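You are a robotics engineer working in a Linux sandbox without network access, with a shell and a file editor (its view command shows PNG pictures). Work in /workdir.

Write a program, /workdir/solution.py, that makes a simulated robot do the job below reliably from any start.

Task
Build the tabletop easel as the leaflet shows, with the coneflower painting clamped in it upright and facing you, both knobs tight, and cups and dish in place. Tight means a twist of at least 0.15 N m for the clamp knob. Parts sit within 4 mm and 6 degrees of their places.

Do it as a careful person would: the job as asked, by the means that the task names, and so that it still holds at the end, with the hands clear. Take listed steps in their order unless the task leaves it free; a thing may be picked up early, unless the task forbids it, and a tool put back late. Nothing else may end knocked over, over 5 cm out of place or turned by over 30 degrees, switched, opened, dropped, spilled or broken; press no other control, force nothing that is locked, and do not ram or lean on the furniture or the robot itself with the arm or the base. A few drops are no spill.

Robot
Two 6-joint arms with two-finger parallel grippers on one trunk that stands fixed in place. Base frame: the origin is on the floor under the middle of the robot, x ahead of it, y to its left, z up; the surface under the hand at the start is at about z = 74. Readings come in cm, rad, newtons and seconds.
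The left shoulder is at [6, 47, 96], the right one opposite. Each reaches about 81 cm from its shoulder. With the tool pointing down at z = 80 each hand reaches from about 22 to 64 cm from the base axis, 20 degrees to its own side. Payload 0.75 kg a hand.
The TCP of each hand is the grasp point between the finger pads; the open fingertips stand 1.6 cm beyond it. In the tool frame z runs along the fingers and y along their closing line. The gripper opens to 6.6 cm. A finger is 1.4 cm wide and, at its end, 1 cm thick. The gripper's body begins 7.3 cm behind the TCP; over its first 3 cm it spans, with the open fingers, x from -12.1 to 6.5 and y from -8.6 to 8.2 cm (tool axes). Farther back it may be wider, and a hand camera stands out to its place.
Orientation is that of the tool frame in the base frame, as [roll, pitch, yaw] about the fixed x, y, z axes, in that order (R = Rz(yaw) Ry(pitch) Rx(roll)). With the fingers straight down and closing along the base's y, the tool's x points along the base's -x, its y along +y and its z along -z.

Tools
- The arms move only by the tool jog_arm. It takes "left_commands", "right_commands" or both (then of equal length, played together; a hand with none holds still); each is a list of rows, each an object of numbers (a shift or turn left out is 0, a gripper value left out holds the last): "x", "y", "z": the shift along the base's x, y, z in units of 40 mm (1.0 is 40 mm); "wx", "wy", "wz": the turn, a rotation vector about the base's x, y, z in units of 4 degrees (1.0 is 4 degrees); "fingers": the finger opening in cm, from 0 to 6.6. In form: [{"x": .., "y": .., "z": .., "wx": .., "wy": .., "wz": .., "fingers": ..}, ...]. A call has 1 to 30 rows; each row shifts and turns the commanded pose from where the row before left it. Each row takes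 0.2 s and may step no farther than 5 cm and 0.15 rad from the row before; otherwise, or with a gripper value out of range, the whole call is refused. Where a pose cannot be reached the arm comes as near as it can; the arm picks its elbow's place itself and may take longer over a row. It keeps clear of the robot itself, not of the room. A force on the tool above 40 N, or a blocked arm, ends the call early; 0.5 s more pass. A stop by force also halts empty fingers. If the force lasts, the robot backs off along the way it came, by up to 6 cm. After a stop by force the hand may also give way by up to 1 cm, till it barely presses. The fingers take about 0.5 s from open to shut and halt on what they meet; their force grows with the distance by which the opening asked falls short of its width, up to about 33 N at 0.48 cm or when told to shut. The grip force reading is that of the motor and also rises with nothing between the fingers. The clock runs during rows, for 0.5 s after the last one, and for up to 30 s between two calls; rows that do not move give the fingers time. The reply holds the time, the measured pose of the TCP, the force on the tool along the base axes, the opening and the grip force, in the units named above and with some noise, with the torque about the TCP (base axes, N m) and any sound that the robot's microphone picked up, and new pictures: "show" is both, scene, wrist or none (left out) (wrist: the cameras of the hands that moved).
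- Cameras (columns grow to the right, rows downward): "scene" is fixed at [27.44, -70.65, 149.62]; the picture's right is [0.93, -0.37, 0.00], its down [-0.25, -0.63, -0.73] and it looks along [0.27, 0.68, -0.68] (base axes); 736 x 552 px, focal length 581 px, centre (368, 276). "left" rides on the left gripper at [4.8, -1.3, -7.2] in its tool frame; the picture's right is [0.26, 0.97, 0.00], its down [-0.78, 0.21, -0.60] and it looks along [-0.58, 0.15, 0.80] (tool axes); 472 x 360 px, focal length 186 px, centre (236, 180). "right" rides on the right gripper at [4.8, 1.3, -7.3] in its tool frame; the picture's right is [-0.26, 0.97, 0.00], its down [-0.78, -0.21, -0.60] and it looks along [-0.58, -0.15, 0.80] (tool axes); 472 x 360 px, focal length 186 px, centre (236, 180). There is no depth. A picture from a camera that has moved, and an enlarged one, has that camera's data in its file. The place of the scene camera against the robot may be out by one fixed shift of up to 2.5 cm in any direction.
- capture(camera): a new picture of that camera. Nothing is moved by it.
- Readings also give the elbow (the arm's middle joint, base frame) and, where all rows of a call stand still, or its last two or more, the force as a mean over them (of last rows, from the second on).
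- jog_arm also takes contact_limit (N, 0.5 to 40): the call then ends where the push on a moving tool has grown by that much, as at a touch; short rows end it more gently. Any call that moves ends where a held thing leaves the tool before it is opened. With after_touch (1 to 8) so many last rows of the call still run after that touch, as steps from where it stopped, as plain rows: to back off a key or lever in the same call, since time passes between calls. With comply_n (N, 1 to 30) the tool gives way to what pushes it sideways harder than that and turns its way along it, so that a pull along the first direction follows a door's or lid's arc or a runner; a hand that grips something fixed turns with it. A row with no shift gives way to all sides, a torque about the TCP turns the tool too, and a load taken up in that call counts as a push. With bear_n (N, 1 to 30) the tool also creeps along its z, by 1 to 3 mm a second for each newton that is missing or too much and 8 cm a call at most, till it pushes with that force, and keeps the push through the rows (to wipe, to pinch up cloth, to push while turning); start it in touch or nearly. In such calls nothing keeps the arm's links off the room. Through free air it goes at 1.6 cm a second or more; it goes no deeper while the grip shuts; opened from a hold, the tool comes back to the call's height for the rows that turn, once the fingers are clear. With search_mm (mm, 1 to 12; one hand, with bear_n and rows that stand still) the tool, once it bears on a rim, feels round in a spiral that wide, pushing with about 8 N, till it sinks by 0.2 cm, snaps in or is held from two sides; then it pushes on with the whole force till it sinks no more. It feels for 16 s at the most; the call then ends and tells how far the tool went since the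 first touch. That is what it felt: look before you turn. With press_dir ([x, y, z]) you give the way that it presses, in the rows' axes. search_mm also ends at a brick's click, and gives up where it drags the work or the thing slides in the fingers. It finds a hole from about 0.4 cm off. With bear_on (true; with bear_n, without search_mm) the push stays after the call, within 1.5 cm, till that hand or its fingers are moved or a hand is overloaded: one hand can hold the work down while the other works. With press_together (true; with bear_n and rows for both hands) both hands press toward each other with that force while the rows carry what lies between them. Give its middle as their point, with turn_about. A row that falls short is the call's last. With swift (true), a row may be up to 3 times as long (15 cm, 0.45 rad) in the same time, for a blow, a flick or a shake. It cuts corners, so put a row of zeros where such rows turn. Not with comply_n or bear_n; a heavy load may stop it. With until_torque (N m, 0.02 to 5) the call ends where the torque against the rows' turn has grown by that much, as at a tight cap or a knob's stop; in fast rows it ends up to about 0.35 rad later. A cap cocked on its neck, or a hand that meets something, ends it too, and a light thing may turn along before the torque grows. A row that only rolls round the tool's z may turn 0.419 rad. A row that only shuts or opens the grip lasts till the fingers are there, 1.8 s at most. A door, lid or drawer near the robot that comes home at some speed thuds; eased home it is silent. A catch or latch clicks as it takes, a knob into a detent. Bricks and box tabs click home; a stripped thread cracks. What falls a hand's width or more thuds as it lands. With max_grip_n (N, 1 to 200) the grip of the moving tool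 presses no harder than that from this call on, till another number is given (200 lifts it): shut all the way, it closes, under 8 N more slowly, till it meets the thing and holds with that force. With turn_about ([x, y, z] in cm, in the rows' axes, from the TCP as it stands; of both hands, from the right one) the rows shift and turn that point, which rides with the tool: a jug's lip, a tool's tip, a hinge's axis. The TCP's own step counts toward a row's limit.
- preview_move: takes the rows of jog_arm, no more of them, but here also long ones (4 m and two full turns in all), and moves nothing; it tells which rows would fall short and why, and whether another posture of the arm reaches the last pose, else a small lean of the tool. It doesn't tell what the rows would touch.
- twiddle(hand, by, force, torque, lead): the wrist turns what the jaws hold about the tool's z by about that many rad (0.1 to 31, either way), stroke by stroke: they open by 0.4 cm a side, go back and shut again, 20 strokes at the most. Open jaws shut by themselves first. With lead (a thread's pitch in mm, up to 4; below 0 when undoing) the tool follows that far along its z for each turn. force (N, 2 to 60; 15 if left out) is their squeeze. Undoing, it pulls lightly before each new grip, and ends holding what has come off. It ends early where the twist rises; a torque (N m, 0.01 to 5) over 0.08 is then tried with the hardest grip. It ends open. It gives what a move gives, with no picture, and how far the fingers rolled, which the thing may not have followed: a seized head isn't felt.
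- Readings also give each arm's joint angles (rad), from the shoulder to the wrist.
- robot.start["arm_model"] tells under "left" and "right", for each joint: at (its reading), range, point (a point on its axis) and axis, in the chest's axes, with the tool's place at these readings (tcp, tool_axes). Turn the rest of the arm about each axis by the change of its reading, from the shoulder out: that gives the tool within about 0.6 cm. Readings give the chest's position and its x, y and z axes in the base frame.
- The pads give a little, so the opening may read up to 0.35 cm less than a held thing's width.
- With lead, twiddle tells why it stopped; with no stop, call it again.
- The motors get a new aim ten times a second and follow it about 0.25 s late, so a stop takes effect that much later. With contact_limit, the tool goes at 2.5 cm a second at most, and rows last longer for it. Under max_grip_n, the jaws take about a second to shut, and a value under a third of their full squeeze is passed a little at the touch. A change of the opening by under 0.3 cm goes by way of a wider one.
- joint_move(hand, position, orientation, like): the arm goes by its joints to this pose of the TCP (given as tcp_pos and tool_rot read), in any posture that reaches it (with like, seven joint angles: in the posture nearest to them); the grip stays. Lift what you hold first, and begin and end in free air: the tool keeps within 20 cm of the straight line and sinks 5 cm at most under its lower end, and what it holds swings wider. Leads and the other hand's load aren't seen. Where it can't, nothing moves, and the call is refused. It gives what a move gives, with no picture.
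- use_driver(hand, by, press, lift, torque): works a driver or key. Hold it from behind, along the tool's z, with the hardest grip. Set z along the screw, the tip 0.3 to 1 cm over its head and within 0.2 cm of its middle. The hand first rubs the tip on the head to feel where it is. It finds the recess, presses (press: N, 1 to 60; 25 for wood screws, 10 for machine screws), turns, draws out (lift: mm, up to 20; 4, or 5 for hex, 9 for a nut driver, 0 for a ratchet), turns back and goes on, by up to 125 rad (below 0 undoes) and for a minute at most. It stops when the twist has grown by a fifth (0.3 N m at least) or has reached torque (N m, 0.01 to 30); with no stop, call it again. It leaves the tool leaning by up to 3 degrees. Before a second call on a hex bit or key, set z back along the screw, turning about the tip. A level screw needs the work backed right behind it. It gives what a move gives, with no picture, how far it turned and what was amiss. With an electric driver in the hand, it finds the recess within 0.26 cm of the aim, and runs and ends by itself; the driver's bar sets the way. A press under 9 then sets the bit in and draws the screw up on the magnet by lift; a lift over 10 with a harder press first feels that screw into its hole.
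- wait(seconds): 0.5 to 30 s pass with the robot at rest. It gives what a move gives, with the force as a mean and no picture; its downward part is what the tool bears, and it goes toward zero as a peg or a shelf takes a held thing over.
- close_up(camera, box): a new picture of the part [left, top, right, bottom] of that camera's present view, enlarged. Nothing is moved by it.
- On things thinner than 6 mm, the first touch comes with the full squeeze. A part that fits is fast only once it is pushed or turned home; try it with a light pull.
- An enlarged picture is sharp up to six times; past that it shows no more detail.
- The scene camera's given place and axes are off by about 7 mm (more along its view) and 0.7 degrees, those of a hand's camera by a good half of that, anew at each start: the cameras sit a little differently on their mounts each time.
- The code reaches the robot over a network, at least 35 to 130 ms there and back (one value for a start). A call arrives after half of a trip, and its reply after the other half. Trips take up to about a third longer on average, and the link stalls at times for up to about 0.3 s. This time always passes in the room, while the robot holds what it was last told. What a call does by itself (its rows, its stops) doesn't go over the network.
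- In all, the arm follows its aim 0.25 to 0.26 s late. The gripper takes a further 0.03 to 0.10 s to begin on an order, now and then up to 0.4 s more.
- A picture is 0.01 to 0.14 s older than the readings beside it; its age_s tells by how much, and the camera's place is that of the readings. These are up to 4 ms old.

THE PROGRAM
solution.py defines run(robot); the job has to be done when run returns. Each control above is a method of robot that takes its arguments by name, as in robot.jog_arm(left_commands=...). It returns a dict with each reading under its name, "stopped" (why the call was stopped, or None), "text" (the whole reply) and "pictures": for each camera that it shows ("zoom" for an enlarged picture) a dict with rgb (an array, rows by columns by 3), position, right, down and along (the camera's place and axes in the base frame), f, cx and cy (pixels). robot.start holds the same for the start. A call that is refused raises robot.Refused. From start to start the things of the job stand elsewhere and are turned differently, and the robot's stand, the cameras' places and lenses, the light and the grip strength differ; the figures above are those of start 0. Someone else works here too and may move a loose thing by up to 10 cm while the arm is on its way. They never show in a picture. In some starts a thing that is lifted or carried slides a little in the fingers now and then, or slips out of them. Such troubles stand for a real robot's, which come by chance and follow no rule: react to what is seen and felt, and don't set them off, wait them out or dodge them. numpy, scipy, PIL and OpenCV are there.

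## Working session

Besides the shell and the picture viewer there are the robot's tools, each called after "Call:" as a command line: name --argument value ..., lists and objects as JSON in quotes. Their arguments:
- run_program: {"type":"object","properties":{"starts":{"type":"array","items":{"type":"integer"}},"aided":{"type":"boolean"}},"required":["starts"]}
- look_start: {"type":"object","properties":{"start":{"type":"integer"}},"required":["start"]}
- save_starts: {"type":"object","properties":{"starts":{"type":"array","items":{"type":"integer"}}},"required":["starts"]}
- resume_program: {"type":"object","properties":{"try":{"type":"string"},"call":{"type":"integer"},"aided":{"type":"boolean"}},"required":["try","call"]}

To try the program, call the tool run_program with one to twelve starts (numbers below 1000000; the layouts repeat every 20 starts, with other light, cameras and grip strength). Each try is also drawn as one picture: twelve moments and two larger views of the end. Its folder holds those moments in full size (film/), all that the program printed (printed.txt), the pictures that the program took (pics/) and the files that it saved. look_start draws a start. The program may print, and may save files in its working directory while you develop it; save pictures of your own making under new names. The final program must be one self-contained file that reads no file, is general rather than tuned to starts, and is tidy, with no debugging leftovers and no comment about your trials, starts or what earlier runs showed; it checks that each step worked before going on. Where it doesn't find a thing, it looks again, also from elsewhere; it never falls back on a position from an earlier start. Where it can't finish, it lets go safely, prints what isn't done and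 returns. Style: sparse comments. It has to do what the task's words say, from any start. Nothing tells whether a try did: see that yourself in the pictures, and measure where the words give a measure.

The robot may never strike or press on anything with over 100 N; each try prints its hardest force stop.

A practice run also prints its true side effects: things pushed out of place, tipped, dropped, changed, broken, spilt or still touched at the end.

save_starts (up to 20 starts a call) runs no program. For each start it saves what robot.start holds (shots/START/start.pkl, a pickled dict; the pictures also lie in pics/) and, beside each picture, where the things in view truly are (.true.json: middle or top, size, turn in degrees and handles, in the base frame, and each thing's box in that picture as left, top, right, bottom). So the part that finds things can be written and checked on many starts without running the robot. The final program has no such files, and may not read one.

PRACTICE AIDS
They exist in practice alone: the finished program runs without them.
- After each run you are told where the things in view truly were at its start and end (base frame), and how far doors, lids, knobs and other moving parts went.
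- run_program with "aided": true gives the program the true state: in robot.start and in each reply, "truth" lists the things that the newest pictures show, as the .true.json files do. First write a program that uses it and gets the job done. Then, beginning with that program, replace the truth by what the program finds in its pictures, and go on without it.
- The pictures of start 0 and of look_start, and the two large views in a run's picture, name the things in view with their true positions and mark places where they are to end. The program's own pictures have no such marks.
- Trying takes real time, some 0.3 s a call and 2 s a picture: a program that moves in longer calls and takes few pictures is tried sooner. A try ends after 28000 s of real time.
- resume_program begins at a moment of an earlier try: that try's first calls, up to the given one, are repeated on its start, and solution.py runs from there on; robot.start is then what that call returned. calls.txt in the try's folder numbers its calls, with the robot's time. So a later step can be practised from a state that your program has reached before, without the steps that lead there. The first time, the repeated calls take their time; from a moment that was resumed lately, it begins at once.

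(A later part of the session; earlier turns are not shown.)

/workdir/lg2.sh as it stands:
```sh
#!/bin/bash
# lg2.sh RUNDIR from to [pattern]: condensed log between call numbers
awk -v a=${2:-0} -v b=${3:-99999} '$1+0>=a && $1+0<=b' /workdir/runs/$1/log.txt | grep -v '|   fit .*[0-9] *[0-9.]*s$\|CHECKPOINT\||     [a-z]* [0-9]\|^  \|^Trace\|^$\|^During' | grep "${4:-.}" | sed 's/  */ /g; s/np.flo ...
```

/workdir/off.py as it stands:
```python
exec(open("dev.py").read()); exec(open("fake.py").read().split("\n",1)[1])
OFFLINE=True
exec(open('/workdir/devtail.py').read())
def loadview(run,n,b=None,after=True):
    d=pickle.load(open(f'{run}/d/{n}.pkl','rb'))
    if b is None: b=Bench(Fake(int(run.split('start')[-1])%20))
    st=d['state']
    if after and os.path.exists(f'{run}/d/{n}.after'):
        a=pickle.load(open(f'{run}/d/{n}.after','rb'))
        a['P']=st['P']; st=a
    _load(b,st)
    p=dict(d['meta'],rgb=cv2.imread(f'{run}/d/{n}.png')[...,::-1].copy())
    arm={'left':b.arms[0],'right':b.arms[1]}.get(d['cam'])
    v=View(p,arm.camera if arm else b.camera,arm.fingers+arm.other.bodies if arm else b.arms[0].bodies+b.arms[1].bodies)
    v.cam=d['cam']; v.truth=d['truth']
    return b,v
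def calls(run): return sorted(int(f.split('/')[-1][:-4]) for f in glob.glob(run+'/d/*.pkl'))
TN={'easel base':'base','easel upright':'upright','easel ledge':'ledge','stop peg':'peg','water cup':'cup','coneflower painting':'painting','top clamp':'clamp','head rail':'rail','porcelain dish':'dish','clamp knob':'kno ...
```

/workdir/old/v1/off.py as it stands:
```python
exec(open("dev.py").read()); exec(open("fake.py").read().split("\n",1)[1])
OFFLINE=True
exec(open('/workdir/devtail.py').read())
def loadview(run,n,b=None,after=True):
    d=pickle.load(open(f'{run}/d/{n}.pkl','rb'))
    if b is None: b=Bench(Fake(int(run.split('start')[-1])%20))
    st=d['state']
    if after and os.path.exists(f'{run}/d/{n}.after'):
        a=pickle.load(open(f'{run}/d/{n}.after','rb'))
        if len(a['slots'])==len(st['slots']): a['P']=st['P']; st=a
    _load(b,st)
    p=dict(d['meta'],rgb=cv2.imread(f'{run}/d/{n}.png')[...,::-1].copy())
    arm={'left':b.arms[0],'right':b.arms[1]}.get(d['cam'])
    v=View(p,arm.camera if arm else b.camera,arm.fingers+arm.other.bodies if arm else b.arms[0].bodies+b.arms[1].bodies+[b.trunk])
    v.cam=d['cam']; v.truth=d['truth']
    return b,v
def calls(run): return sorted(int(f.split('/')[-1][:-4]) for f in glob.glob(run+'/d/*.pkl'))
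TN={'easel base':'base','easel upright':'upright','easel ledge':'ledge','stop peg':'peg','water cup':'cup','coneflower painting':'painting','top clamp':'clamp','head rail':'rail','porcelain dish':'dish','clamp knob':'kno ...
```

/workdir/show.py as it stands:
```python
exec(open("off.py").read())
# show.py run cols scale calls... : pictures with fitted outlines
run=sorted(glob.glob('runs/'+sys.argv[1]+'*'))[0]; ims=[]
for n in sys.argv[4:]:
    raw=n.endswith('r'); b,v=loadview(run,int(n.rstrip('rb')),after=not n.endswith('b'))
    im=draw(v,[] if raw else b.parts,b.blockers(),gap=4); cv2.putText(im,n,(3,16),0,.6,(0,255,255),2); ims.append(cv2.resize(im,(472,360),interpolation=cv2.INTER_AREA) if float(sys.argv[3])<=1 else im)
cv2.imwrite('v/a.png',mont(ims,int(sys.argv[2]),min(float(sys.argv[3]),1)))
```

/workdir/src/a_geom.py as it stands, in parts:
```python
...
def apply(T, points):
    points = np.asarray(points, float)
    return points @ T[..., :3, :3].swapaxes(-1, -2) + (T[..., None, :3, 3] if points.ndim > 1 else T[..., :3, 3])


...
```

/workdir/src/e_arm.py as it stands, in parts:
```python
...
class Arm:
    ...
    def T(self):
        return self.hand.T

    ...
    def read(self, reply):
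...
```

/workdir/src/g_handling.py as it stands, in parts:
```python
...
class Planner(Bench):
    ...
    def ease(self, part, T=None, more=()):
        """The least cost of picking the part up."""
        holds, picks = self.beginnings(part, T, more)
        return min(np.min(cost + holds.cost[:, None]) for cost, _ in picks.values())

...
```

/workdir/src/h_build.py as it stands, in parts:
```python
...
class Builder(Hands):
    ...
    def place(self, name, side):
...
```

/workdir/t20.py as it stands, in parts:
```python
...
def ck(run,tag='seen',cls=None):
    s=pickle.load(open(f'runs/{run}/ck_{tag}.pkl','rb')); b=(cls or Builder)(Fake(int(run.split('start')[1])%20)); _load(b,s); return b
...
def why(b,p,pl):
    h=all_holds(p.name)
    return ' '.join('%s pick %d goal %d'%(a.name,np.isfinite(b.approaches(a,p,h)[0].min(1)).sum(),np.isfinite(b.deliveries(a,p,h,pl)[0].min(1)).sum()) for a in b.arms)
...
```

View /workdir/v/a.png

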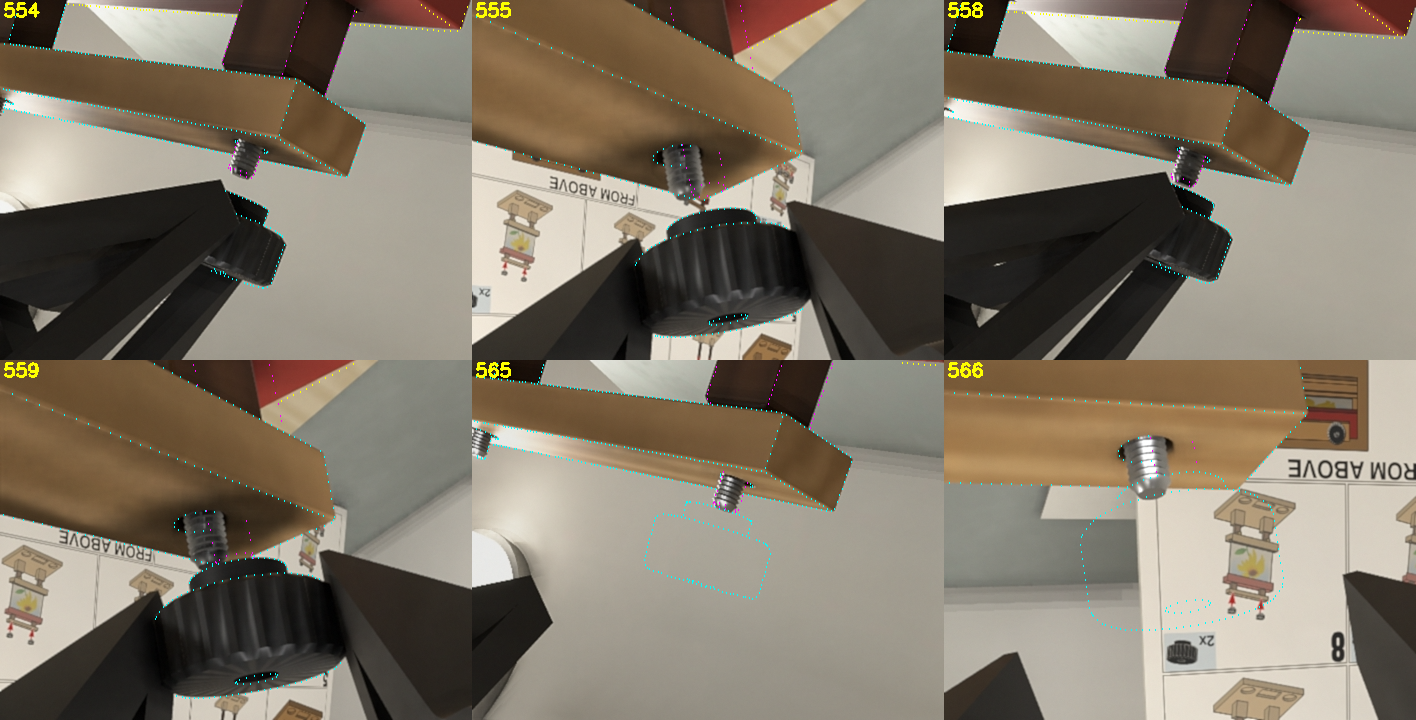

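```bash
cd /workdir; W=150 ./lg2.sh 029_start55 30 120 | head -20; grep "  knob [0-9]" runs/029_start55/log.txt | awk '{print $1,$4,$5,$6,$7,$8,$9,$10,$11,$12,$13,$14,$15}' | awk '$4>0.6' | head -30; cat > t22.py <<'E'
exec(open("t20.py").read().split("if __name__")[0])
for tag in ('seen','in_rail6'):
    b=ck('029_start55',tag)
    for p in b.kit:
        if p.name=='knob': print(tag,p.found,apply(inv(b.board.T),p.centre),p.T[2,:3],b.ease(p),b.ease(p,more=[b.outline]))
b=ck('029_start43','in_peg13')
p=[p for p in b.kit if p.name=='peg' and not p.placed][0]; pl=b.place('peg',-1)
print(p.centre,apply(inv(b.board.T),p.centre),p.T[:3,2],why(b,p,pl))
E
python t22.py
```

```text
39 89| ASIDE knob
39 89| PLAN knob [('11.3', 'r', 'Spot'), ('11.3', 'r', 'Spot'), ('11.4', 'r', 'Spot')]
39 89| hold right [0. 0. 1.05] z [ 0.35 -0.35 -0.87] y [0.71 0.71 0. ] q [ 0.63 0.87 1.06 -0.33 0.72 0.68]
52 124| closing, off by [ 0.04 -0. 0.1 ] [17.2 11.3 -3.9]
53 126| gap 2.50 for 2.68
55 128| PLAN knob [('9.0', 'r', 'Spot'), ('9.0', 'r', 'Spot'), ('9.1', 'r', 'Spot')]
55 128| hold right [-0.05 0.08 0.96] z [ 0.35 -0.35 -0.87] y [ 0.71 0.71 -0. ] q [ 0.6 1.08 0.76 -0.28 0.81 0.6 ]
65 146| EASEL 0.87 [-5.66 -0.03] 0.0
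65 146| STEP upright 1
65 146| PLAN upright [('3.5', 'l', 'NoneType'), ('inf', 'r', 'NoneType')]
65 146| hold left [0. 0. 6.] z [ 0.97 0. -0.26] y [0. 1. 0.] q [-0.74 0.91 0.87 -0.17 1.55 -0.64]
78 179| closing, off by [ 0.04 0.02 -0.05] [-11.5 11.1 2.9]
79 180| gap 1.91 for 1.98
82 182| PLAN upright [('1.0', 'l', 'NoneType')]
82 182| hold left [0.15 0. 6.01] z [ 0.97 -0.02 -0.25] y [ 0.02 1. -0. ] q [-0.76 0.9 1.02 -0.18 1.4 -0.65]
89 194| sight 3 off [0.32 0.02 2.15] [-0.05 -0.61 -0.3 ]
94 200| sight 3 off [-0.23 -0.09 0.7 ] [-13.44 14.56 -0.19]
102 210| sight 2 off [-0.13 -0.18 0.75] [-14.41 14.1 -0.11]
103 216| entered to 0.73 [ 0.01 -0.02] [-3.9 8.5 2.6]
104 218| push to 1.77: 2.19 [ 0.02 -0.04] [-1.6 2.5 4.6]
9 0.35 88 0.93 43 [0.03 0. 1. ] [64.9 -9.9 75.9] 
9 0.34 67 0.90 30 [0. 0.01 1. ] [ 72.4 -15.2 74.8]
9 0.25 74 0.61 12 [ 0.25 -0.25 0.94] [ 72.2 -15.2 75.
9 0.24 86 0.64 16 [-0.37 0.2 0.91] [64.7 -9.9 76.1]  
9 0.43 69 0.91 32 [0. 0. 1.] [ 72.4 -15.3 74.8] 
9 0.44 92 0.93 44 [0. 0. 1.] [64.9 -9.9 75.9]  
9 0.35 67 0.90 30 [-0. -0.01 1. ] [ 72.4 -15.3 74.8]
9 0.25 62 0.65 12 [-0.09 0.48 0.87] [ 72.4 -15.2 75. ]
9 0.32 68 0.91 31 [ 0. -0. 1.] [ 72.4 -15.3 74.8]
9 0.43 68 0.90 31 [-0. -0. 1.] [ 72.4 -15.3 74.8] 
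43 1.00 208 0.78 70 [-0.02 0. 1. ] [64.9 -9.9 75.9] 
43 1.25 206 0.80 71 [-0. -0. 1.] [64.9 -9.9 75.9]  
64 1.00 112 0.80 39 [-0.01 0.01 1. ] [ 35.4 -18.7 75.9]
64 1.25 112 0.84 44 [-0. 0. 1.] [ 35.4 -18.7 75.9] 
536 1.00 230 0.78 75 [0.02 0.01 1. ] [ 72.4 -15.2 74.8]
536 1.25 231 0.78 76 [0. 0. 1.] [ 72.4 -15.2 74.8] 
588 0.43 141 0.71 36 [-0.03 -0.18 0.98] [58.9 -0.8 75.8]  
588 0.40 225 0.81 82 [-0.01 -0. -1. ] [59. -0.9 75.9] 
588 0.31 135 0.71 35 [0.19 0.11 0.97] [58.7 -0.6 76.1]  
588 0.40 138 0.78 46 [-0.17 0.02 0.98] [58.9 -0.8 75.8]  
588 0.50 144 0.74 42 [-0. 0. 1.] [58.8 -0.7 75.9]  
588 0.50 225 0.82 83 [-0. -0. -1.] [58.9 -0.9 75.9]  
594 1.00 357 0.80 123 [-0. 0. -1.] [58.9 -0.9 75.9]  
594 1.25 357 0.76 112 [ 0. 0. -1.] [58.9 -0.9 75.9] 
650 1.00 362 0.82 135 [ 0. 0.01 -1. ] [58.9 -0.9 75.9]
650 1.00 210 0.67 45 [ 0.01 -0. 1. ] [58.9 -0.9 75.5]
650 1.25 357 0.81 128 [ 0. 0. -1.] [58.9 -0.9 75.9] 
666 1.00 357 0.79 123 [ 0. -0. -1.] [58.9 -0.9 75.9] 
666 1.00 214 0.69 51 [-0.01 -0. 1. ] [58.9 -0.9 75.5] 
666 1.25 364 0.80 129 [-0. 0. -1.] [58.9 -0.9 75.9]  
seen True [15.76 -6.02  0.8 ] [-0.  0.  1.] 2.81917556381559 inf
seen True [ 23.26 -11.34  -0.3 ] [ 0. -0.  1.] inf inf
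in_rail6 True [-13.66 -14.78   0.78] [-0.  0.  1.] 1.1384962094007363 1.1384962094007363
in_rail6 True [ 23.27 -11.31  -0.3 ] [ 0. -0.  1.] 2.9574339939975816 2.9574339939975816
[58.43 38.   75.79] [ 7.93 37.    0.69] [ 0.17 -0.99 -0.  ] left pick 56 goal 32 right pick 0 goal 44
```

```bash
cd /workdir; W=150 ./lg2.sh 029_start50 40 540 | grep -v "hold \|closing\|gap " | head -110
```

```text
66 152| EASEL 0.84 [-5.08 0.09] -3.7
66 152| STEP upright 1
66 152| PLAN upright [('3.5', 'l', 'NoneType'), ('inf', 'r', 'NoneType')]
82 206| PLAN upright [('2.3', 'l', 'NoneType')]
89 220| sight 2 off [0.59 0.07 2.07] [ 0.26 -0.23 -0.02]
93 226| sight 2 off [-0.16 -0.26 1.16] [-14.71 14.22 -0.19]
101 235| sight 2 off [-0.22 -0.13 0.56] [-14.16 14.45 0.11]
102 242| entered to 0.92 [-0.02 -0.01] [-3.4 8.3 3. ]
103 243| push to 1.58: 1.84 [ 0.01 -0.01] [0.8 1.7 3.8]
104 246| push to -0.50: 0.25 [-0. -0.02] [0.7 0.7 5.6]
105 247| push to -0.50: 0.24 [ 0.06 -0.06] [-3.5 8.9 5.5]
110 249| sight 2 off [-0.06 -0.1 -3.58] [-0.06 0.36 0.3 ]
112 256| push to -0.50: 0.19 [0.14 0.01] [ 0.4 -4.5 4.4]
117 257| sight 2 off [-0.07 -0.05 -3.59] [0.38 0.49 0.15]
119 264| push to -0.50: 0.22 [ 0.16 -0.01] [ 4.2 -4.3 4.5]
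124 266| sight 2 off [-0.06 -0.05 -3.59] [0.32 0.49 0.27]
126 272| push to -0.50: 0.21 [ 0.14 -0.07] [0.7 2.2 6.7]
131 274| sight 2 off [-0.03 -0.08 -3.58] [-0.04 -0. -0.12]
133 280| push to -0.50: 0.23 [ 0.15 -0.1 ] [ 2.4 -2.1 5.5]
138 282| sight 2 off [-0.05 -0.08 -3.58] [ 0.17 0.15 -0.08]
140 289| push to -0.50: 0.21 [ 0.18 -0.11] [-0.1 -0.8 5.4]
145 290| sight 2 off [-0.04 -0.08 -3.57] [0.21 0.26 0.04]
147 297| push to -0.50: 0.24 [ 0.22 -0.15] [-0.6 2.5 7.2]
152 298| sight 2 off [-0.06 -0.12 -3.56] [0.23 0.44 0.25]
154 305| push to -0.50: 0.26 [ 0.23 -0.19] [-1.1 4.2 7.2]
159 307| sight 2 off [-0.04 -0.12 -3.55] [0.22 0.23 0.21]
161 313| push to -0.50: 0.22 [ 0.19 -0.1 ] [-2.7 8. 9.7]
166 315| sight 2 off [-0.07 -0.1 -3.56] [0.34 0.55 0.17]
169 324| MISHAP the upright sticks
176 338| EASEL 0.82 [-4.95 0.21] -4.2
178 338| trace upright 0.00 864 0.87 0.13
178 338| trace upright 0.72 850 0.88 0.17
178 338| trace upright 1.43 889 0.78 1.13
178 338| trace upright 2.15 925 0.73 2.17
178 338| trace upright 2.87 934 0.71 2.81
178 338| trace upright 3.58 977 0.69 3.71
178 338| REVIEW upright [ 0.01 -0.02 0.13 0.01 -0.06 1.4 ]
185 347| EASEL 0.86 [-4.95 0.21] -4.2
185 347| SITE 0.7511735401454608 4.235373746517194
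209 389| STEP upright 1
210 389| EASEL 0.84 [-5.36 0.12] -0.6
210 389| STEP upright -1
210 389| PLAN upright [('3.6', 'l', 'NoneType'), ('inf', 'r', 'NoneType')]
214 398| PLAN upright [('6.3', 'l', 'tuple'), ('inf', 'l', 'NoneType'), ('inf', 'r', 'NoneType')]
230 418| PLAN upright [('5.4', 'l', 'tuple'), ('inf', 'l', 'NoneType')]
230 418| to [ 0. 0. 15.] z [ 0. 0.71 -0.71] y [1. 0. 0.]
249 453| PLAN upright [('0.5', 'r', 'NoneType')]
254 465| sight 2 off [0.22 0.09 1.93] [ 0.14 -0.15 1.1 ]
259 470| sight 3 off [0.01 0.11 1.19] [14.16 13.81 0.4 ]
268 480| sight 3 off [-0.03 0.11 0.78] [14.26 13.91 0.08]
269 487| entered to 0.56 [0.03 0.16] [10.4 5.3 0.9]
274 492| sight 3 off [0.04 0.08 1.23] [14.07 13.77 0.1 ]
283 502| sight 3 off [-0.04 0.22 0.57] [14.28 13.63 0.24]
284 509| entered to -0.03 [0.17 0.09] [11.6 3.7 4.9]
290 515| sight 3 off [0.02 0.2 1.07] [14.28 13.43 0.66]
299 525| sight 3 off [-0.04 0.21 0.62] [14.38 13.98 0.22]
300 532| entered to -0.27 [0.21 0.18] [10.5 3.7 6.8]
307 539| EASEL 0.83 [-5.43 0.12] -0.9
308 539| sight 2 off [-0.17 -0.55 0.61] [ 11.39 -13.47 0.37]
314 548| sight 2 off [-0.03 -0. 0.64] [ 13.54 -13.42 -0.3 ]
316 557| entered to -0.06 [0.32 0.25] [-10.3 -6.3 7.4]
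324 567| sight 3 off [0.03 0.08 1.18] [13.93 14.07 -0.42]
330 572| sight 3 off [-0.02 0.16 0.7 ] [14.04 13.6 0.1 ]
331 579| entered to -0.07 [0.2 0.18] [6.1 0.8 5.1]
336 585| sight 3 off [ 0.01 -0.02 1.13] [13.69 13.96 -0.22]
345 595| sight 3 off [-0.01 0.15 0.71] [14.17 13.8 0.09]
346 601| entered to -0.08 [0.2 0.1] [11.5 2.6 5.1]
351 606| sight 3 off [-0.02 0.14 1.16] [13.93 13.57 0.04]
360 616| sight 3 off [-0.07 0.13 0.71] [14.16 13.88 -0.03]
361 623| entered to -0.06 [0.12 0.07] [10.2 3.4 5.7]
369 633| sight 3 off [-0. 0.01 0.95] [13.99 13.54 0.39]
377 641| sight 3 off [-0.04 0.17 0.73] [14.17 14.02 -0.08]
378 648| entered to -0.31 [0.21 0.31] [11.1 3.2 6.6]
379 650| MISHAP the upright does not go in
390 667| EASEL 0.84 [-5.39 0.07] -0.7
390 667| STEP upright -1
390 667| PLAN upright [('0.5', 'r', 'NoneType')]
397 687| sight 2 off [-0.05 0.74 2.02] [ 2.96 0.94 -0.16]
406 699| sight 3 off [-0.05 -0.05 1.04] [-14.32 -14.06 0.18]
415 708| sight 3 off [ 0.01 -0.2 0.74] [-14.43 -13.7 -0.47]
416 715| entered to -0.10 [0.33 0.48] [ 0.9 0.3 10.3]
424 726| sight 3 off [-0.02 -0.18 0.74] [12.89 13.81 -0.19]
429 730| sight 3 off [-0.07 0.11 0.71] [13.98 13.9 -0.19]
430 736| entered to -0.14 [0.28 0.24] [10.1 4.4 6.7]
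436 745| sight 2 off [-0.11 -0.17 0.7 ] [ 12.93 -13.52 -0.11]
443 754| sight 2 off [ 0.06 -0.2 0.55] [ 12.77 -13.74 -0.28]
445 763| entered to 0.07 [0.27 0.15] [-11.2 -7.1 5.7]
454 775| sight 3 off [0. 0.19 1.11] [14.35 13.95 -0.12]
460 780| sight 3 off [-0.06 0.16 0.69] [14.18 13.63 0.24]
461 787| entered to -0.10 [0.14 0.15] [10.3 4.2 5. ]
466 792| sight 3 off [-0.02 0.22 1.11] [14.29 13.6 0.3 ]
475 802| sight 3 off [-0.04 0.11 0.56] [14.15 13.65 0.22]
476 809| entered to -0.09 [0.2 0.1] [10.9 3.2 5.4]
481 814| sight 3 off [0. 0.1 1.18] [13.94 14.03 0.08]
489 822| sight 3 off [-0.05 0.13 0.67] [14.54 13.85 -0.01]
490 829| entered to -0.08 [0.15 0.06] [9.6 1.8 4.4]
495 836| sight 2 off [0.01 0.21 0.86] [ 14.13 -13.96 -0.09]
502 843| EASEL 0.85 [-5.4 0.06] -0.7
503 843| sight 2 off [-0.05 -0.41 0.56] [ 12.43 -13.15 -1.03]
505 854| entered to -0.30 [0.44 0.3 ] [-7.8 -5. 6.9]
511 861| sight 3 off [-0.01 -0.27 1.07] [12.67 13.86 0.28]
520 871| sight 3 off [-0.04 0.12 0.81] [13.9 13.75 0.27]
521 878| entered to -0.32 [0.25 0.29] [10.4 2.5 6.1]
522 880| MISHAP the upright does not go in
532 895| PLAN upright [('inf', 'r', 'NoneType')]
532 895| MISHAP no way was found to bring the upright to its place
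540 901| EASEL 0.44 0.82 [-3.99 -0.95] 5.6
540 901| STEP upright -1
540 901| PLAN upright [('2.0', 'r', 'NoneType')]
```

```bash
cd /workdir; python show.py 029_start50 4 1 266 267 268 272 273 274 281 282 283 288 289 290; grep "^\(26[5-9]\|27[0-9]\|28[0-5]\) " runs/029_start50/log.txt | cut -c1-150
```

```text
268 480|   fit [266, 267, 268] base+upright 0.86 n873 moved 0.11 0.4  0.51s
268 480|    sight 3 off [-0.03  0.11  0.78] [14.26 13.91  0.08]
269 487|    entered to 0.56 [0.03 0.16] [10.4  5.3  0.9]
274 492|   fit [272, 273, 274] base+upright 0.88 n867 moved 0.11 0.3  0.49s
274 492|    sight 3 off [0.04 0.08 1.23] [14.07 13.77  0.1 ]
283 502|   fit [281, 282, 283] base+upright 0.87 n852 moved 0.11 0.3  0.48s
283 502|    sight 3 off [-0.04  0.22  0.57] [14.28 13.63  0.24]
284 509|    entered to -0.03 [0.17 0.09] [11.6  3.7  4.9]
```

View /workdir/v/a.png

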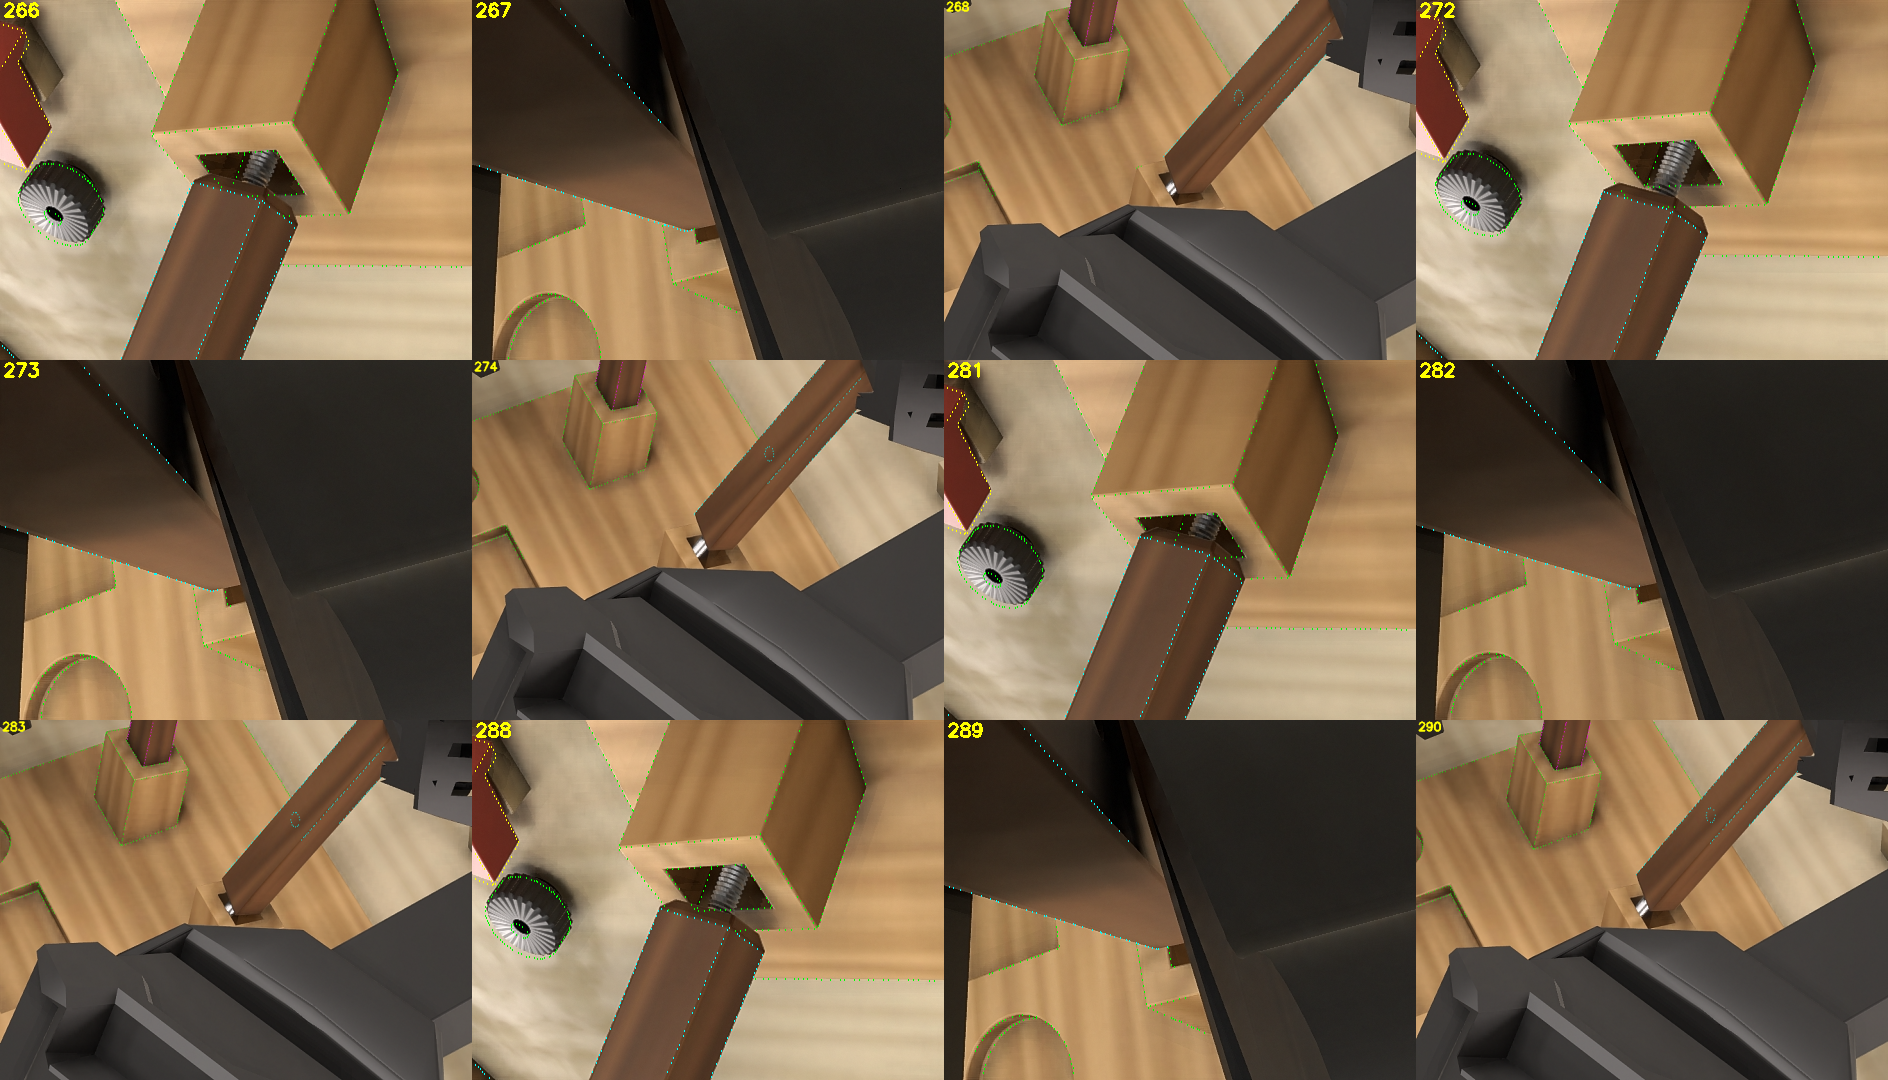

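```bash
cd /workdir; grep "     upright [0-9]" runs/029_start50/log.txt | cut -c1-120 | head -90 | awk '$1<260'; grep "^2[1-5][0-9] " runs/029_start50/log.txt | grep "fit.*upright\|hold\|to \[" | cut -c1-130 | tail -32; cat src/c_vision.py
```

```text
9 17|     upright 0.40 712 0.81 255 [-1.   -0.03  0.01] [41.2 14.6 76.6]
9 17|     upright 0.40 723 0.87 301 [-1.    0.03 -0.01] [43.1 14.5 76.7]
9 17|     upright 0.38 696 0.89 307 [-1.    0.02 -0.01] [43.2 19.6 76.6]
9 17|     upright 0.38 675 0.84 263 [-1.   -0.02  0.01] [41.2 19.6 76.5]
9 17|     upright 0.40 715 0.81 257 [-1.   -0.03  0.01] [41.2 14.5 76.7]
9 17|     upright 0.40 718 0.66 147 [-0.02  1.   -0.01] [43.1 14.5 76.7]
9 17|     upright 0.48 697 0.87 295 [-1.  0. -0.] [43.2 19.5 76.6]
9 17|     upright 0.50 717 0.85 283 [-1.  0. -0.] [43.2 14.6 76.6]
9 17|     upright 0.40 711 0.81 255 [-1.   -0.03  0.01] [41.2 14.6 76.6]
9 17|     upright 0.35 724 0.86 294 [-1.    0.03 -0.  ] [43.1 14.5 76.6]
9 17|     upright 0.33 706 0.62 119 [0.03 1.   0.  ] [41.2 14.3 76.9]
9 17|     upright 0.31 711 0.65 141 [-0.24  0.97  0.  ] [43.1 14.5 76.6]
9 17|     upright 0.40 707 0.86 292 [-1.    0.03 -0.01] [43.2 14.6 76.5]
9 17|     upright 0.40 691 0.60 105 [-0.    1.    0.01] [41.3 14.6 76.6]
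9 17|     upright 0.50 697 0.80 246 [-1. -0.  0.] [41.2 14.5 76.6]
9 17|     upright 0.50 713 0.85 282 [-1.  0. -0.] [43.1 14.6 76.6]
70 190|     upright 1.00 980 0.81 353 [-1.    0.02 -0.  ] [43.2 14.6 76.6]
70 190|     upright 1.00 942 0.76 290 [-1.   -0.02  0.01] [41.2 14.6 76.6]
70 190|     upright 1.00 993 0.58 126 [-0.33  0.94 -0.  ] [43.1 14.6 76.6]
70 190|     upright 1.25 950 0.75 281 [-1. -0.  0.] [41.2 14.6 76.6]
70 190|     upright 1.25 992 0.80 345 [-1.  0. -0.] [43.2 14.6 76.6]
214 398|     upright 1.00 816 0.82 302 [-1.    0.02 -0.  ] [43.1 19.5 76.6]
214 398|     upright 1.00 796 0.79 267 [-1.   -0.02  0.01] [41.2 19.5 76.7]
214 398|     upright 1.00 952 0.62 162 [-0.32  0.95 -0.  ] [43.1 19.4 76.7]
214 398|     upright 1.25 805 0.78 268 [-1. -0.  0.] [41.2 19.5 76.7]
214 398|     upright 1.25 807 0.77 258 [-1.  0. -0.] [43.1 19.5 76.6]
218 403|     upright 1.00 900 0.82 336 [1.   0.02 0.01] [41.2 19.4 76.7]
218 403|     upright 0.80 805 0.86 330 [ 1.   -0.02 -0.01] [43.1 19.4 76.7]
218 403|     upright 1.00 937 0.59 133 [-0.32 -0.95  0.  ] [41.2 19.4 76.7]
210 389|   fit [210] rests+upright+base 0.84 n672 moved 0.01 0.0  0.21s
210 389|    hold left [ 0.  0. 12.] z [ 0.97  0.   -0.26] y [0. 1. 0.] q [-0.56  0.75  1.18 -0.14  1.46 -0.61]
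214 398|   fit [213, 214] upright 0.87 n432 moved 0.13 0.6  0.40s
214 398|   fit [213, 214] upright 0.81 n426 moved 0.12 0.3  0.15s
214 398|   fit [213, 214] upright 0.64 n499 moved 0.09 19.7  0.28s
214 398|   fit [213, 214] upright 0.81 n421 moved 0.02 0.4  0.17s
214 398|   fit [213, 214] upright 0.85 n435 moved 0.03 0.2  0.16s
214 398|    hold left [ 0.  0. 12.] z [-0.97  0.    0.26] y [0. 1. 0.] q [-0.57  0.73  1.21 -0.14  1.45 -0.61]
218 403|   fit [217, 218] upright 0.81 n401 moved 0.00 0.7  0.29s
218 403|   fit [217, 218] upright 0.89 n485 moved 0.17 0.3  0.26s
218 403|   fit [217, 218] upright 0.61 n493 moved 0.10 19.5  0.26s
221 406|   fit [220, 221] upright 0.80 n405 moved 0.06 0.1  0.30s
230 418|   fit [229, 230] upright 0.84 n467 moved 0.18 0.4  0.50s
230 418|    hold left [-0.18  0.02 12.03] z [-0.96  0.    0.26] y [0.   1.   0.01] q [-0.59  0.75  1.32 -0.15  1.34 -0.63]
230 418|    to [ 0.  0. 15.] z [ 0.    0.71 -0.71] y [1. 0. 0.]
233 424|   fit [232, 233] upright 0.82 n410 moved 0.15 0.3  0.38s
237 434|   fit [236, 237] upright 0.81 n421 moved 0.17 0.4  0.46s
240 437|   fit [239, 240] upright 0.84 n353 moved 0.03 0.3  0.42s
249 453|   fit [249] upright 0.68 n107 moved 0.18 0.2  0.28s
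249 453|    hold right [-0.02  0.04 15.07] z [-0.    0.71 -0.71] y [ 1.  0. -0.] q [ 0.91  0.62  1.53  1.3   0.93 -0.09]
251 459|   fit [251] upright 0.64 n89 moved 0.08 0.2  0.20s
254 465|   fit [253, 254] base+upright 0.86 n422 moved 0.05 0.8  0.44s
259 470|   fit [257, 258, 259] base+upright 0.87 n896 moved 0.19 0.6  0.54s


# ---------------------------------------------------------------- fitting shapes to pictures

SLACK = spread(0.015, 0.1)


def stated_pose(picture):
    u, _, vt = np.linalg.svd(np.array([picture['right'], picture['down'], picture['along']], float).T)
    return pose(picture['position'], u @ vt)


class View:
    """A picture, the body that its camera rides on and the bodies of the robot that may be in the way."""

    def __init__(self, picture, camera, screens=()):
        self.camera, self.source, self.screens, self.f = camera, camera, list(screens), picture['f']
        self.c = np.array([picture['cx'], picture['cy']]) - 0.5
        self.rgb = np.asarray(picture['rgb'], np.float32)
        self.size = np.array(self.rgb.shape[1::-1])
        self.tones, self.maps = {}, {}

    def tone(self, stride=1):
        if stride not in self.tones:
            self.tones[stride] = cv2.GaussianBlur(16 * np.sqrt(self.rgb + 4), (0, 0), 0.6 * stride)
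        return self.tones[stride]

    def freeze(self):
        """Keeps the picture usable after the arms have moved."""
        self.camera = Body('camera', local=self.camera.T)
        self.screens = [Body(b.name, b.shape, b.T) for b in self.screens]
        return self

    def pixels(self, local):
        return self.f * local[..., :2] / np.maximum(local[..., 2:], 0.1) + self.c

    def project(self, points):
        return self.pixels(apply(inv(self.camera.T), points))

    def within(self, uv, margin=2):
        return np.all((uv > margin) & (uv < self.size - 1 - margin), -1)

    def rays(self, uv):
        flat = (np.asarray(uv, float) - self.c) / self.f
        return np.concatenate([flat, np.ones_like(flat[..., :1])], -1) @ self.camera.T[:3, :3].T

    def on_level(self, uv, z):
        eye, rays = self.camera.T[:3, 3], self.rays(uv)
        return eye + rays * (z - eye[2]) / np.minimum(rays[..., 2:], -1e-3)

    def sample(self, image, uv):
        flat = np.asarray(uv, np.float32).reshape(-1, 2)
        padded = np.vstack([flat, np.zeros((1024 - len(flat) % 1024, 2), np.float32)]).reshape(-1, 1024, 2)
        values = cv2.remap(image, padded, None, cv2.INTER_LINEAR, borderMode=cv2.BORDER_REPLICATE)
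        return values.reshape(-1, *image.shape[2:])[:len(flat)].reshape(*uv.shape[:-1], *image.shape[2:])

    def crossings(self, uv, normal, reach, stride):
        """Offsets, in strides, and strengths of the picture's edges along each normal."""
        steps, normal = np.arange(-reach - 2, reach + 3), normal * stride
        lines = uv[:, None] + steps[:, None] * normal[:, None]
        side = (normal[:, ::-1] * (1, -1))[:, None]
        strips = self.sample(self.tone(stride), np.array([lines + k * side for k in (-2, -1, 0, 1, 2)]))
        mean = strips.mean(0)
        slope = norm(mean[:, 2:] - mean[:, :-2], axis=-1) / 2
        askew = norm(strips[3, :, 1:-1] - strips[1, :, 1:-1], axis=-1) / 2
        a, b, c = slope[:, :-2], slope[:, 1:-1], slope[:, 2:]
        peak = (b > a) & (b >= c) & (askew[:, 1:-1] < 0.5 * b + 1.5) & self.within(lines[:, 2:-2], 1)
        strength = np.where(peak, b ** 2 / (b ** 2 + 5.0 ** 2) * (1 + 0.1 * np.log1p(b)) / 1.4, 0)
        where = steps[2:-2] + 0.5 * (a - c) / np.minimum(a - 2 * b + c, -1e-6) * peak
        best = np.argsort(-strength, axis=1)[:, :3 + reach // 3]
        return np.take_along_axis(where, best, 1), np.take_along_axis(strength, best, 1)

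    def edge_maps(self, level):
        """For each of eight directions, the edges with that normal, in a picture shrunk 2 ** level times."""
        if level not in self.maps:
            if level:
                layers = [cv2.resize(m, None, fx=0.5, fy=0.5, interpolation=cv2.INTER_AREA) for m in self.edge_maps(level - 1)[0]]
            else:
                dx, dy = (cv2.Sobel(self.tone(), -1, *d) / 8 for d in ((1, 0), (0, 1)))
                xx, xy, yy = (cv2.GaussianBlur(cv2.transform(a * b, np.ones((1, 3))), (0, 0), 0.8)
                              for a, b in ((dx, dx), (dx, dy), (dy, dy)))
                power = np.hypot(xx - yy, 2 * xy) + np.float32(1e-6)
                cos, sin, strength = (xx - yy) / power, 2 * xy / power, power / (power + 16)
                layers = [0.5 + float(np.cos(a) / 2) * cos + float(np.sin(a) / 2) * sin for a in np.arange(8) * np.pi / 4]
                layers = [(255 * strength * (m * m * m) ** 2).astype(np.uint8) for m in layers]
            cross = cv2.getStructuringElement(cv2.MORPH_CROSS, (3, 3))
            layers = np.array([cv2.dilate(m, cross) for m in layers])
            soft = np.array([cv2.GaussianBlur(m, (0, 0), 0.8) for m in layers], np.int16)
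            self.maps[level] = layers, soft - (soft.sum(0) // 13).astype(np.int16)
        return self.maps[level]

    def edge_score(self, uv, normal, level):
        maps = self.edge_maps(level)[1]
        bins = np.rint(np.arctan2(normal[..., 1], normal[..., 0]) * 8 / np.pi).astype(int) % 8
        at = ((uv + 0.5) / 2 ** level).astype(int)
        u, v = np.clip(at[..., 0], 0, maps.shape[2] - 1), np.clip(at[..., 1], 0, maps.shape[1] - 1)
        return maps[bins, v, u] * ((u == at[..., 0]) & (v == at[..., 1])) / 255


class Outline:
    """The edge points of a body that a view shows."""

    def __init__(self, view, body, blockers, gap=5, most=260):
        self.view, self.body = view, body
        shape, T = body.shape, inv(view.camera.T) @ body.T
        sight = shape.P - inv(T)[:3, 3]
        local = apply(T, shape.P)
        rim = np.sum(sight * shape.n1, 1) * np.sum(sight * shape.n2, 1) < 0
        self.index = np.flatnonzero((local[:, 2] > 1) & view.within(view.pixels(local)) & (rim | ~shape.soft))
        if len(self.index):
            self.update()
            gap = max(gap, 0.012 * view.f * shape.radius / np.median(self.depth))
            cells = np.c_[self.uv // gap, np.arctan2(*self.normal.T) % np.pi // 0.8, self.depth // 1.5].astype(int)
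            index = self.index[np.unique(cells @ (1, 1000, 10 ** 6, 10 ** 7), return_index=True)[1]]
            others = [b for b in blockers if b is not body]
            index = index[~hidden(view.camera.T[:3, 3], apply(body.T, shape.P[index]), view.screens + [body] + others)]
            self.index = RANDOM.permutation(index)[:most]
        self.update()
        blur = shape.blur * view.f / self.depth
        self.stride = int(np.clip(np.median(blur), 1, 4)) if len(blur) and shape.rough else 1
        self.blur = blur / self.stride

    def update(self):
        """Pixels, normals, and how the pixels move with a twist about the body's centre."""
        shape, view = self.body.shape, self.view
        T, P = inv(view.camera.T) @ self.body.T, shape.P[self.index]
        local = apply(T, P)
        self.uv, self.depth = view.pixels(local), local[:, 2]
        by_point = (T[:2, :3] - (local[:, :2] / local[:, 2:])[:, :, None] * T[2, :3]) * (view.f / self.depth)[:, None, None]
        self.normal = unit(np.einsum('nij,nj->ni', by_point, shape.along[self.index])[:, ::-1] * (1, -1))
        self.rates = np.concatenate([by_point, np.cross((P - shape.centre)[:, None], by_point)], 2)

    def links(self, belief):
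        return belief.rates(self.body, self.view.camera, self.body.T @ pose(self.body.shape.centre))


def fit(belief, views, bodies, blockers, least=0.45):
    """Moves all that is uncertain until the bodies' edges lie on those in the pictures, or else leaves it be.
    Returns the share of edge points that match, and their number."""
    def outlines():
        found = [Outline(v, b, blockers) for v in views for b in bodies]
        return [o for o in found if len(o.index) > 3]

    saved, sets, results = belief.save(), outlines(), []
    if not sets:
        return 0.0, 0
    leap, leaps, wander = coarse_step(belief, sets)
    for drift in (leap, 0 * leap) if leaps > 1.5 else (leap,):
        belief.move(drift)
        fitted = sets
        for reach in (7, 4, 2) if wander > 1.5 else (4, 2):
            fitted = (outlines() or fitted) if wander > 4 and reach != 4 and drift.any() else fitted
            step, share, P = fine_step(belief, fitted, drift, reach)
            belief.move(step)
            drift = drift + step
        belief.P = (P + P.T) / 2
        odds = drift @ np.linalg.solve(saved[0] + 1e-10 * np.eye(len(P)), drift)
        results.append((share - 0.003 * odds, share, sum(len(o.index) for o in fitted), belief.save()))
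        belief.restore(saved)
    _, share, count, best = max(results, key=first)
    if share >= least:
        belief.restore(best)
    return share, count


def fine_step(belief, sets, drift, reach):
    """The step that best lays the edge points on the edges within reach pixels; the share that match; the covariance."""
    for o in sets:
        o.update()
    P, B = belief.P, np.array([o.links(belief) for o in sets])
    owner = np.concatenate([np.full(len(o.index), k) for k, o in enumerate(sets)])
    starts = np.flatnonzero(np.diff(owner, prepend=-1))
    J = np.vstack([np.einsum('ni,nij->nj', o.normal, o.rates) / o.stride for o in sets])
    where, strength = map(np.vstack, zip(*(o.view.crossings(o.uv, o.normal, reach, o.stride) for o in sets)))
    noise = np.concatenate([1 + o.blur ** 2 for o in sets])
    used = np.flatnonzero(np.abs(B).max((0, 1)) > 0)
    B, twist = B[:, :, used], np.zeros((len(sets), 6))
    for width in np.geomspace(reach / 2, max(reach / 4, 0.6), 6):
        error = where - np.sum(J * twist[owner], 1, keepdims=True)
        pull = strength * np.exp(-0.5 * (error / width) ** 2)
        aim = (pull * where).sum(1) / (pull.sum(1) + 1e-9)
        weighted = J * (pull.sum(1) / (pull.sum(1) + 0.15) / (noise + width ** 2) / 2)[:, None]
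        own = np.add.reduceat(weighted[:, :, None] * J[:, None], starts)
        ease = inv(np.eye(6) + own @ SLACK)
        own, pulls = ease @ own, ease @ np.add.reduceat(weighted * aim[:, None], starts)[..., None]
        info = (B.swapaxes(1, 2) @ own @ B).sum(0)
        gain = P[:, used] @ inv(np.eye(len(used)) + info @ P[np.ix_(used, used)])
        step = gain @ ((B.swapaxes(1, 2) @ pulls).sum(0)[:, 0] + info @ drift[used]) - drift
        twist = B @ step[used]
        twist = twist + (pulls - own @ twist[..., None])[..., 0] @ SLACK
    share = np.mean((np.minimum(strength * 2, 1) * np.exp(-0.5 * error ** 2 / noise[:, None])).max(1))
    return step, share, P - gain @ info @ P[used]


def matches(views, body, blockers):
    """For each edge point of the body that the views show, how well the picture bears it out."""
    found = [np.zeros(0)]
    for o in (Outline(view, body, blockers, 2.5, 900) for view in views):
        if len(o.index):
            where, strength = o.view.crossings(o.uv, o.normal, 2, o.stride)
            found.append((np.minimum(strength * 1.6, 1) * np.exp(-0.5 * where ** 2 / (0.6 + o.blur[:, None] ** 2))).max(1))
    return np.concatenate(found)


def coarse_step(belief, sets):
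    """A random search for the likely step that best lays the edges on the pictures' own.
    Also returns by how many pixels it moves them, and by how many they might have been off."""
    root = np.linalg.cholesky(belief.P + 1e-10 * np.eye(len(belief.P)))
    thin = max(sum(len(o.index) for o in sets) // 300, 1)
    rates = [o.rates[::thin] @ (o.links(belief) @ root) for o in sets]
    flat = np.concatenate(rates).reshape(-1, len(root))
    _, spans, ways = np.linalg.svd(flat.T @ flat / len(flat), hermitian=True)
    wander, ways = np.sqrt(spans.sum()), ways[spans > 0.4]
    rates, best = [(r @ ways.T).astype(np.float32) for r in rates], np.zeros((1, len(ways)))
    for scale in (1.3, 0.8, 0.45, 0.25, 0.12, 0.06):
        if wander * scale < 2 or not len(ways):
            break
        level = int(np.clip(np.log2(wander * scale / 3), 0, 3))
        tries = np.vstack([best, best[RANDOM.integers(len(best), size=500)] + scale * RANDOM.normal(size=(500, len(ways)))])
        score = sum(o.view.edge_score(o.uv[::thin] + np.tensordot(tries, r, (1, 2)), o.normal[::thin], level).sum(1)
                    for o, r in zip(sets, rates)) * 2 / len(flat)
        best = tries[np.argsort(0.002 * np.sum(tries ** 2, 1) - score)[:10]]
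    return root @ ways.T @ best[0], np.sqrt(2 * np.mean((flat @ ways.T @ best[0]) ** 2)), wander
```

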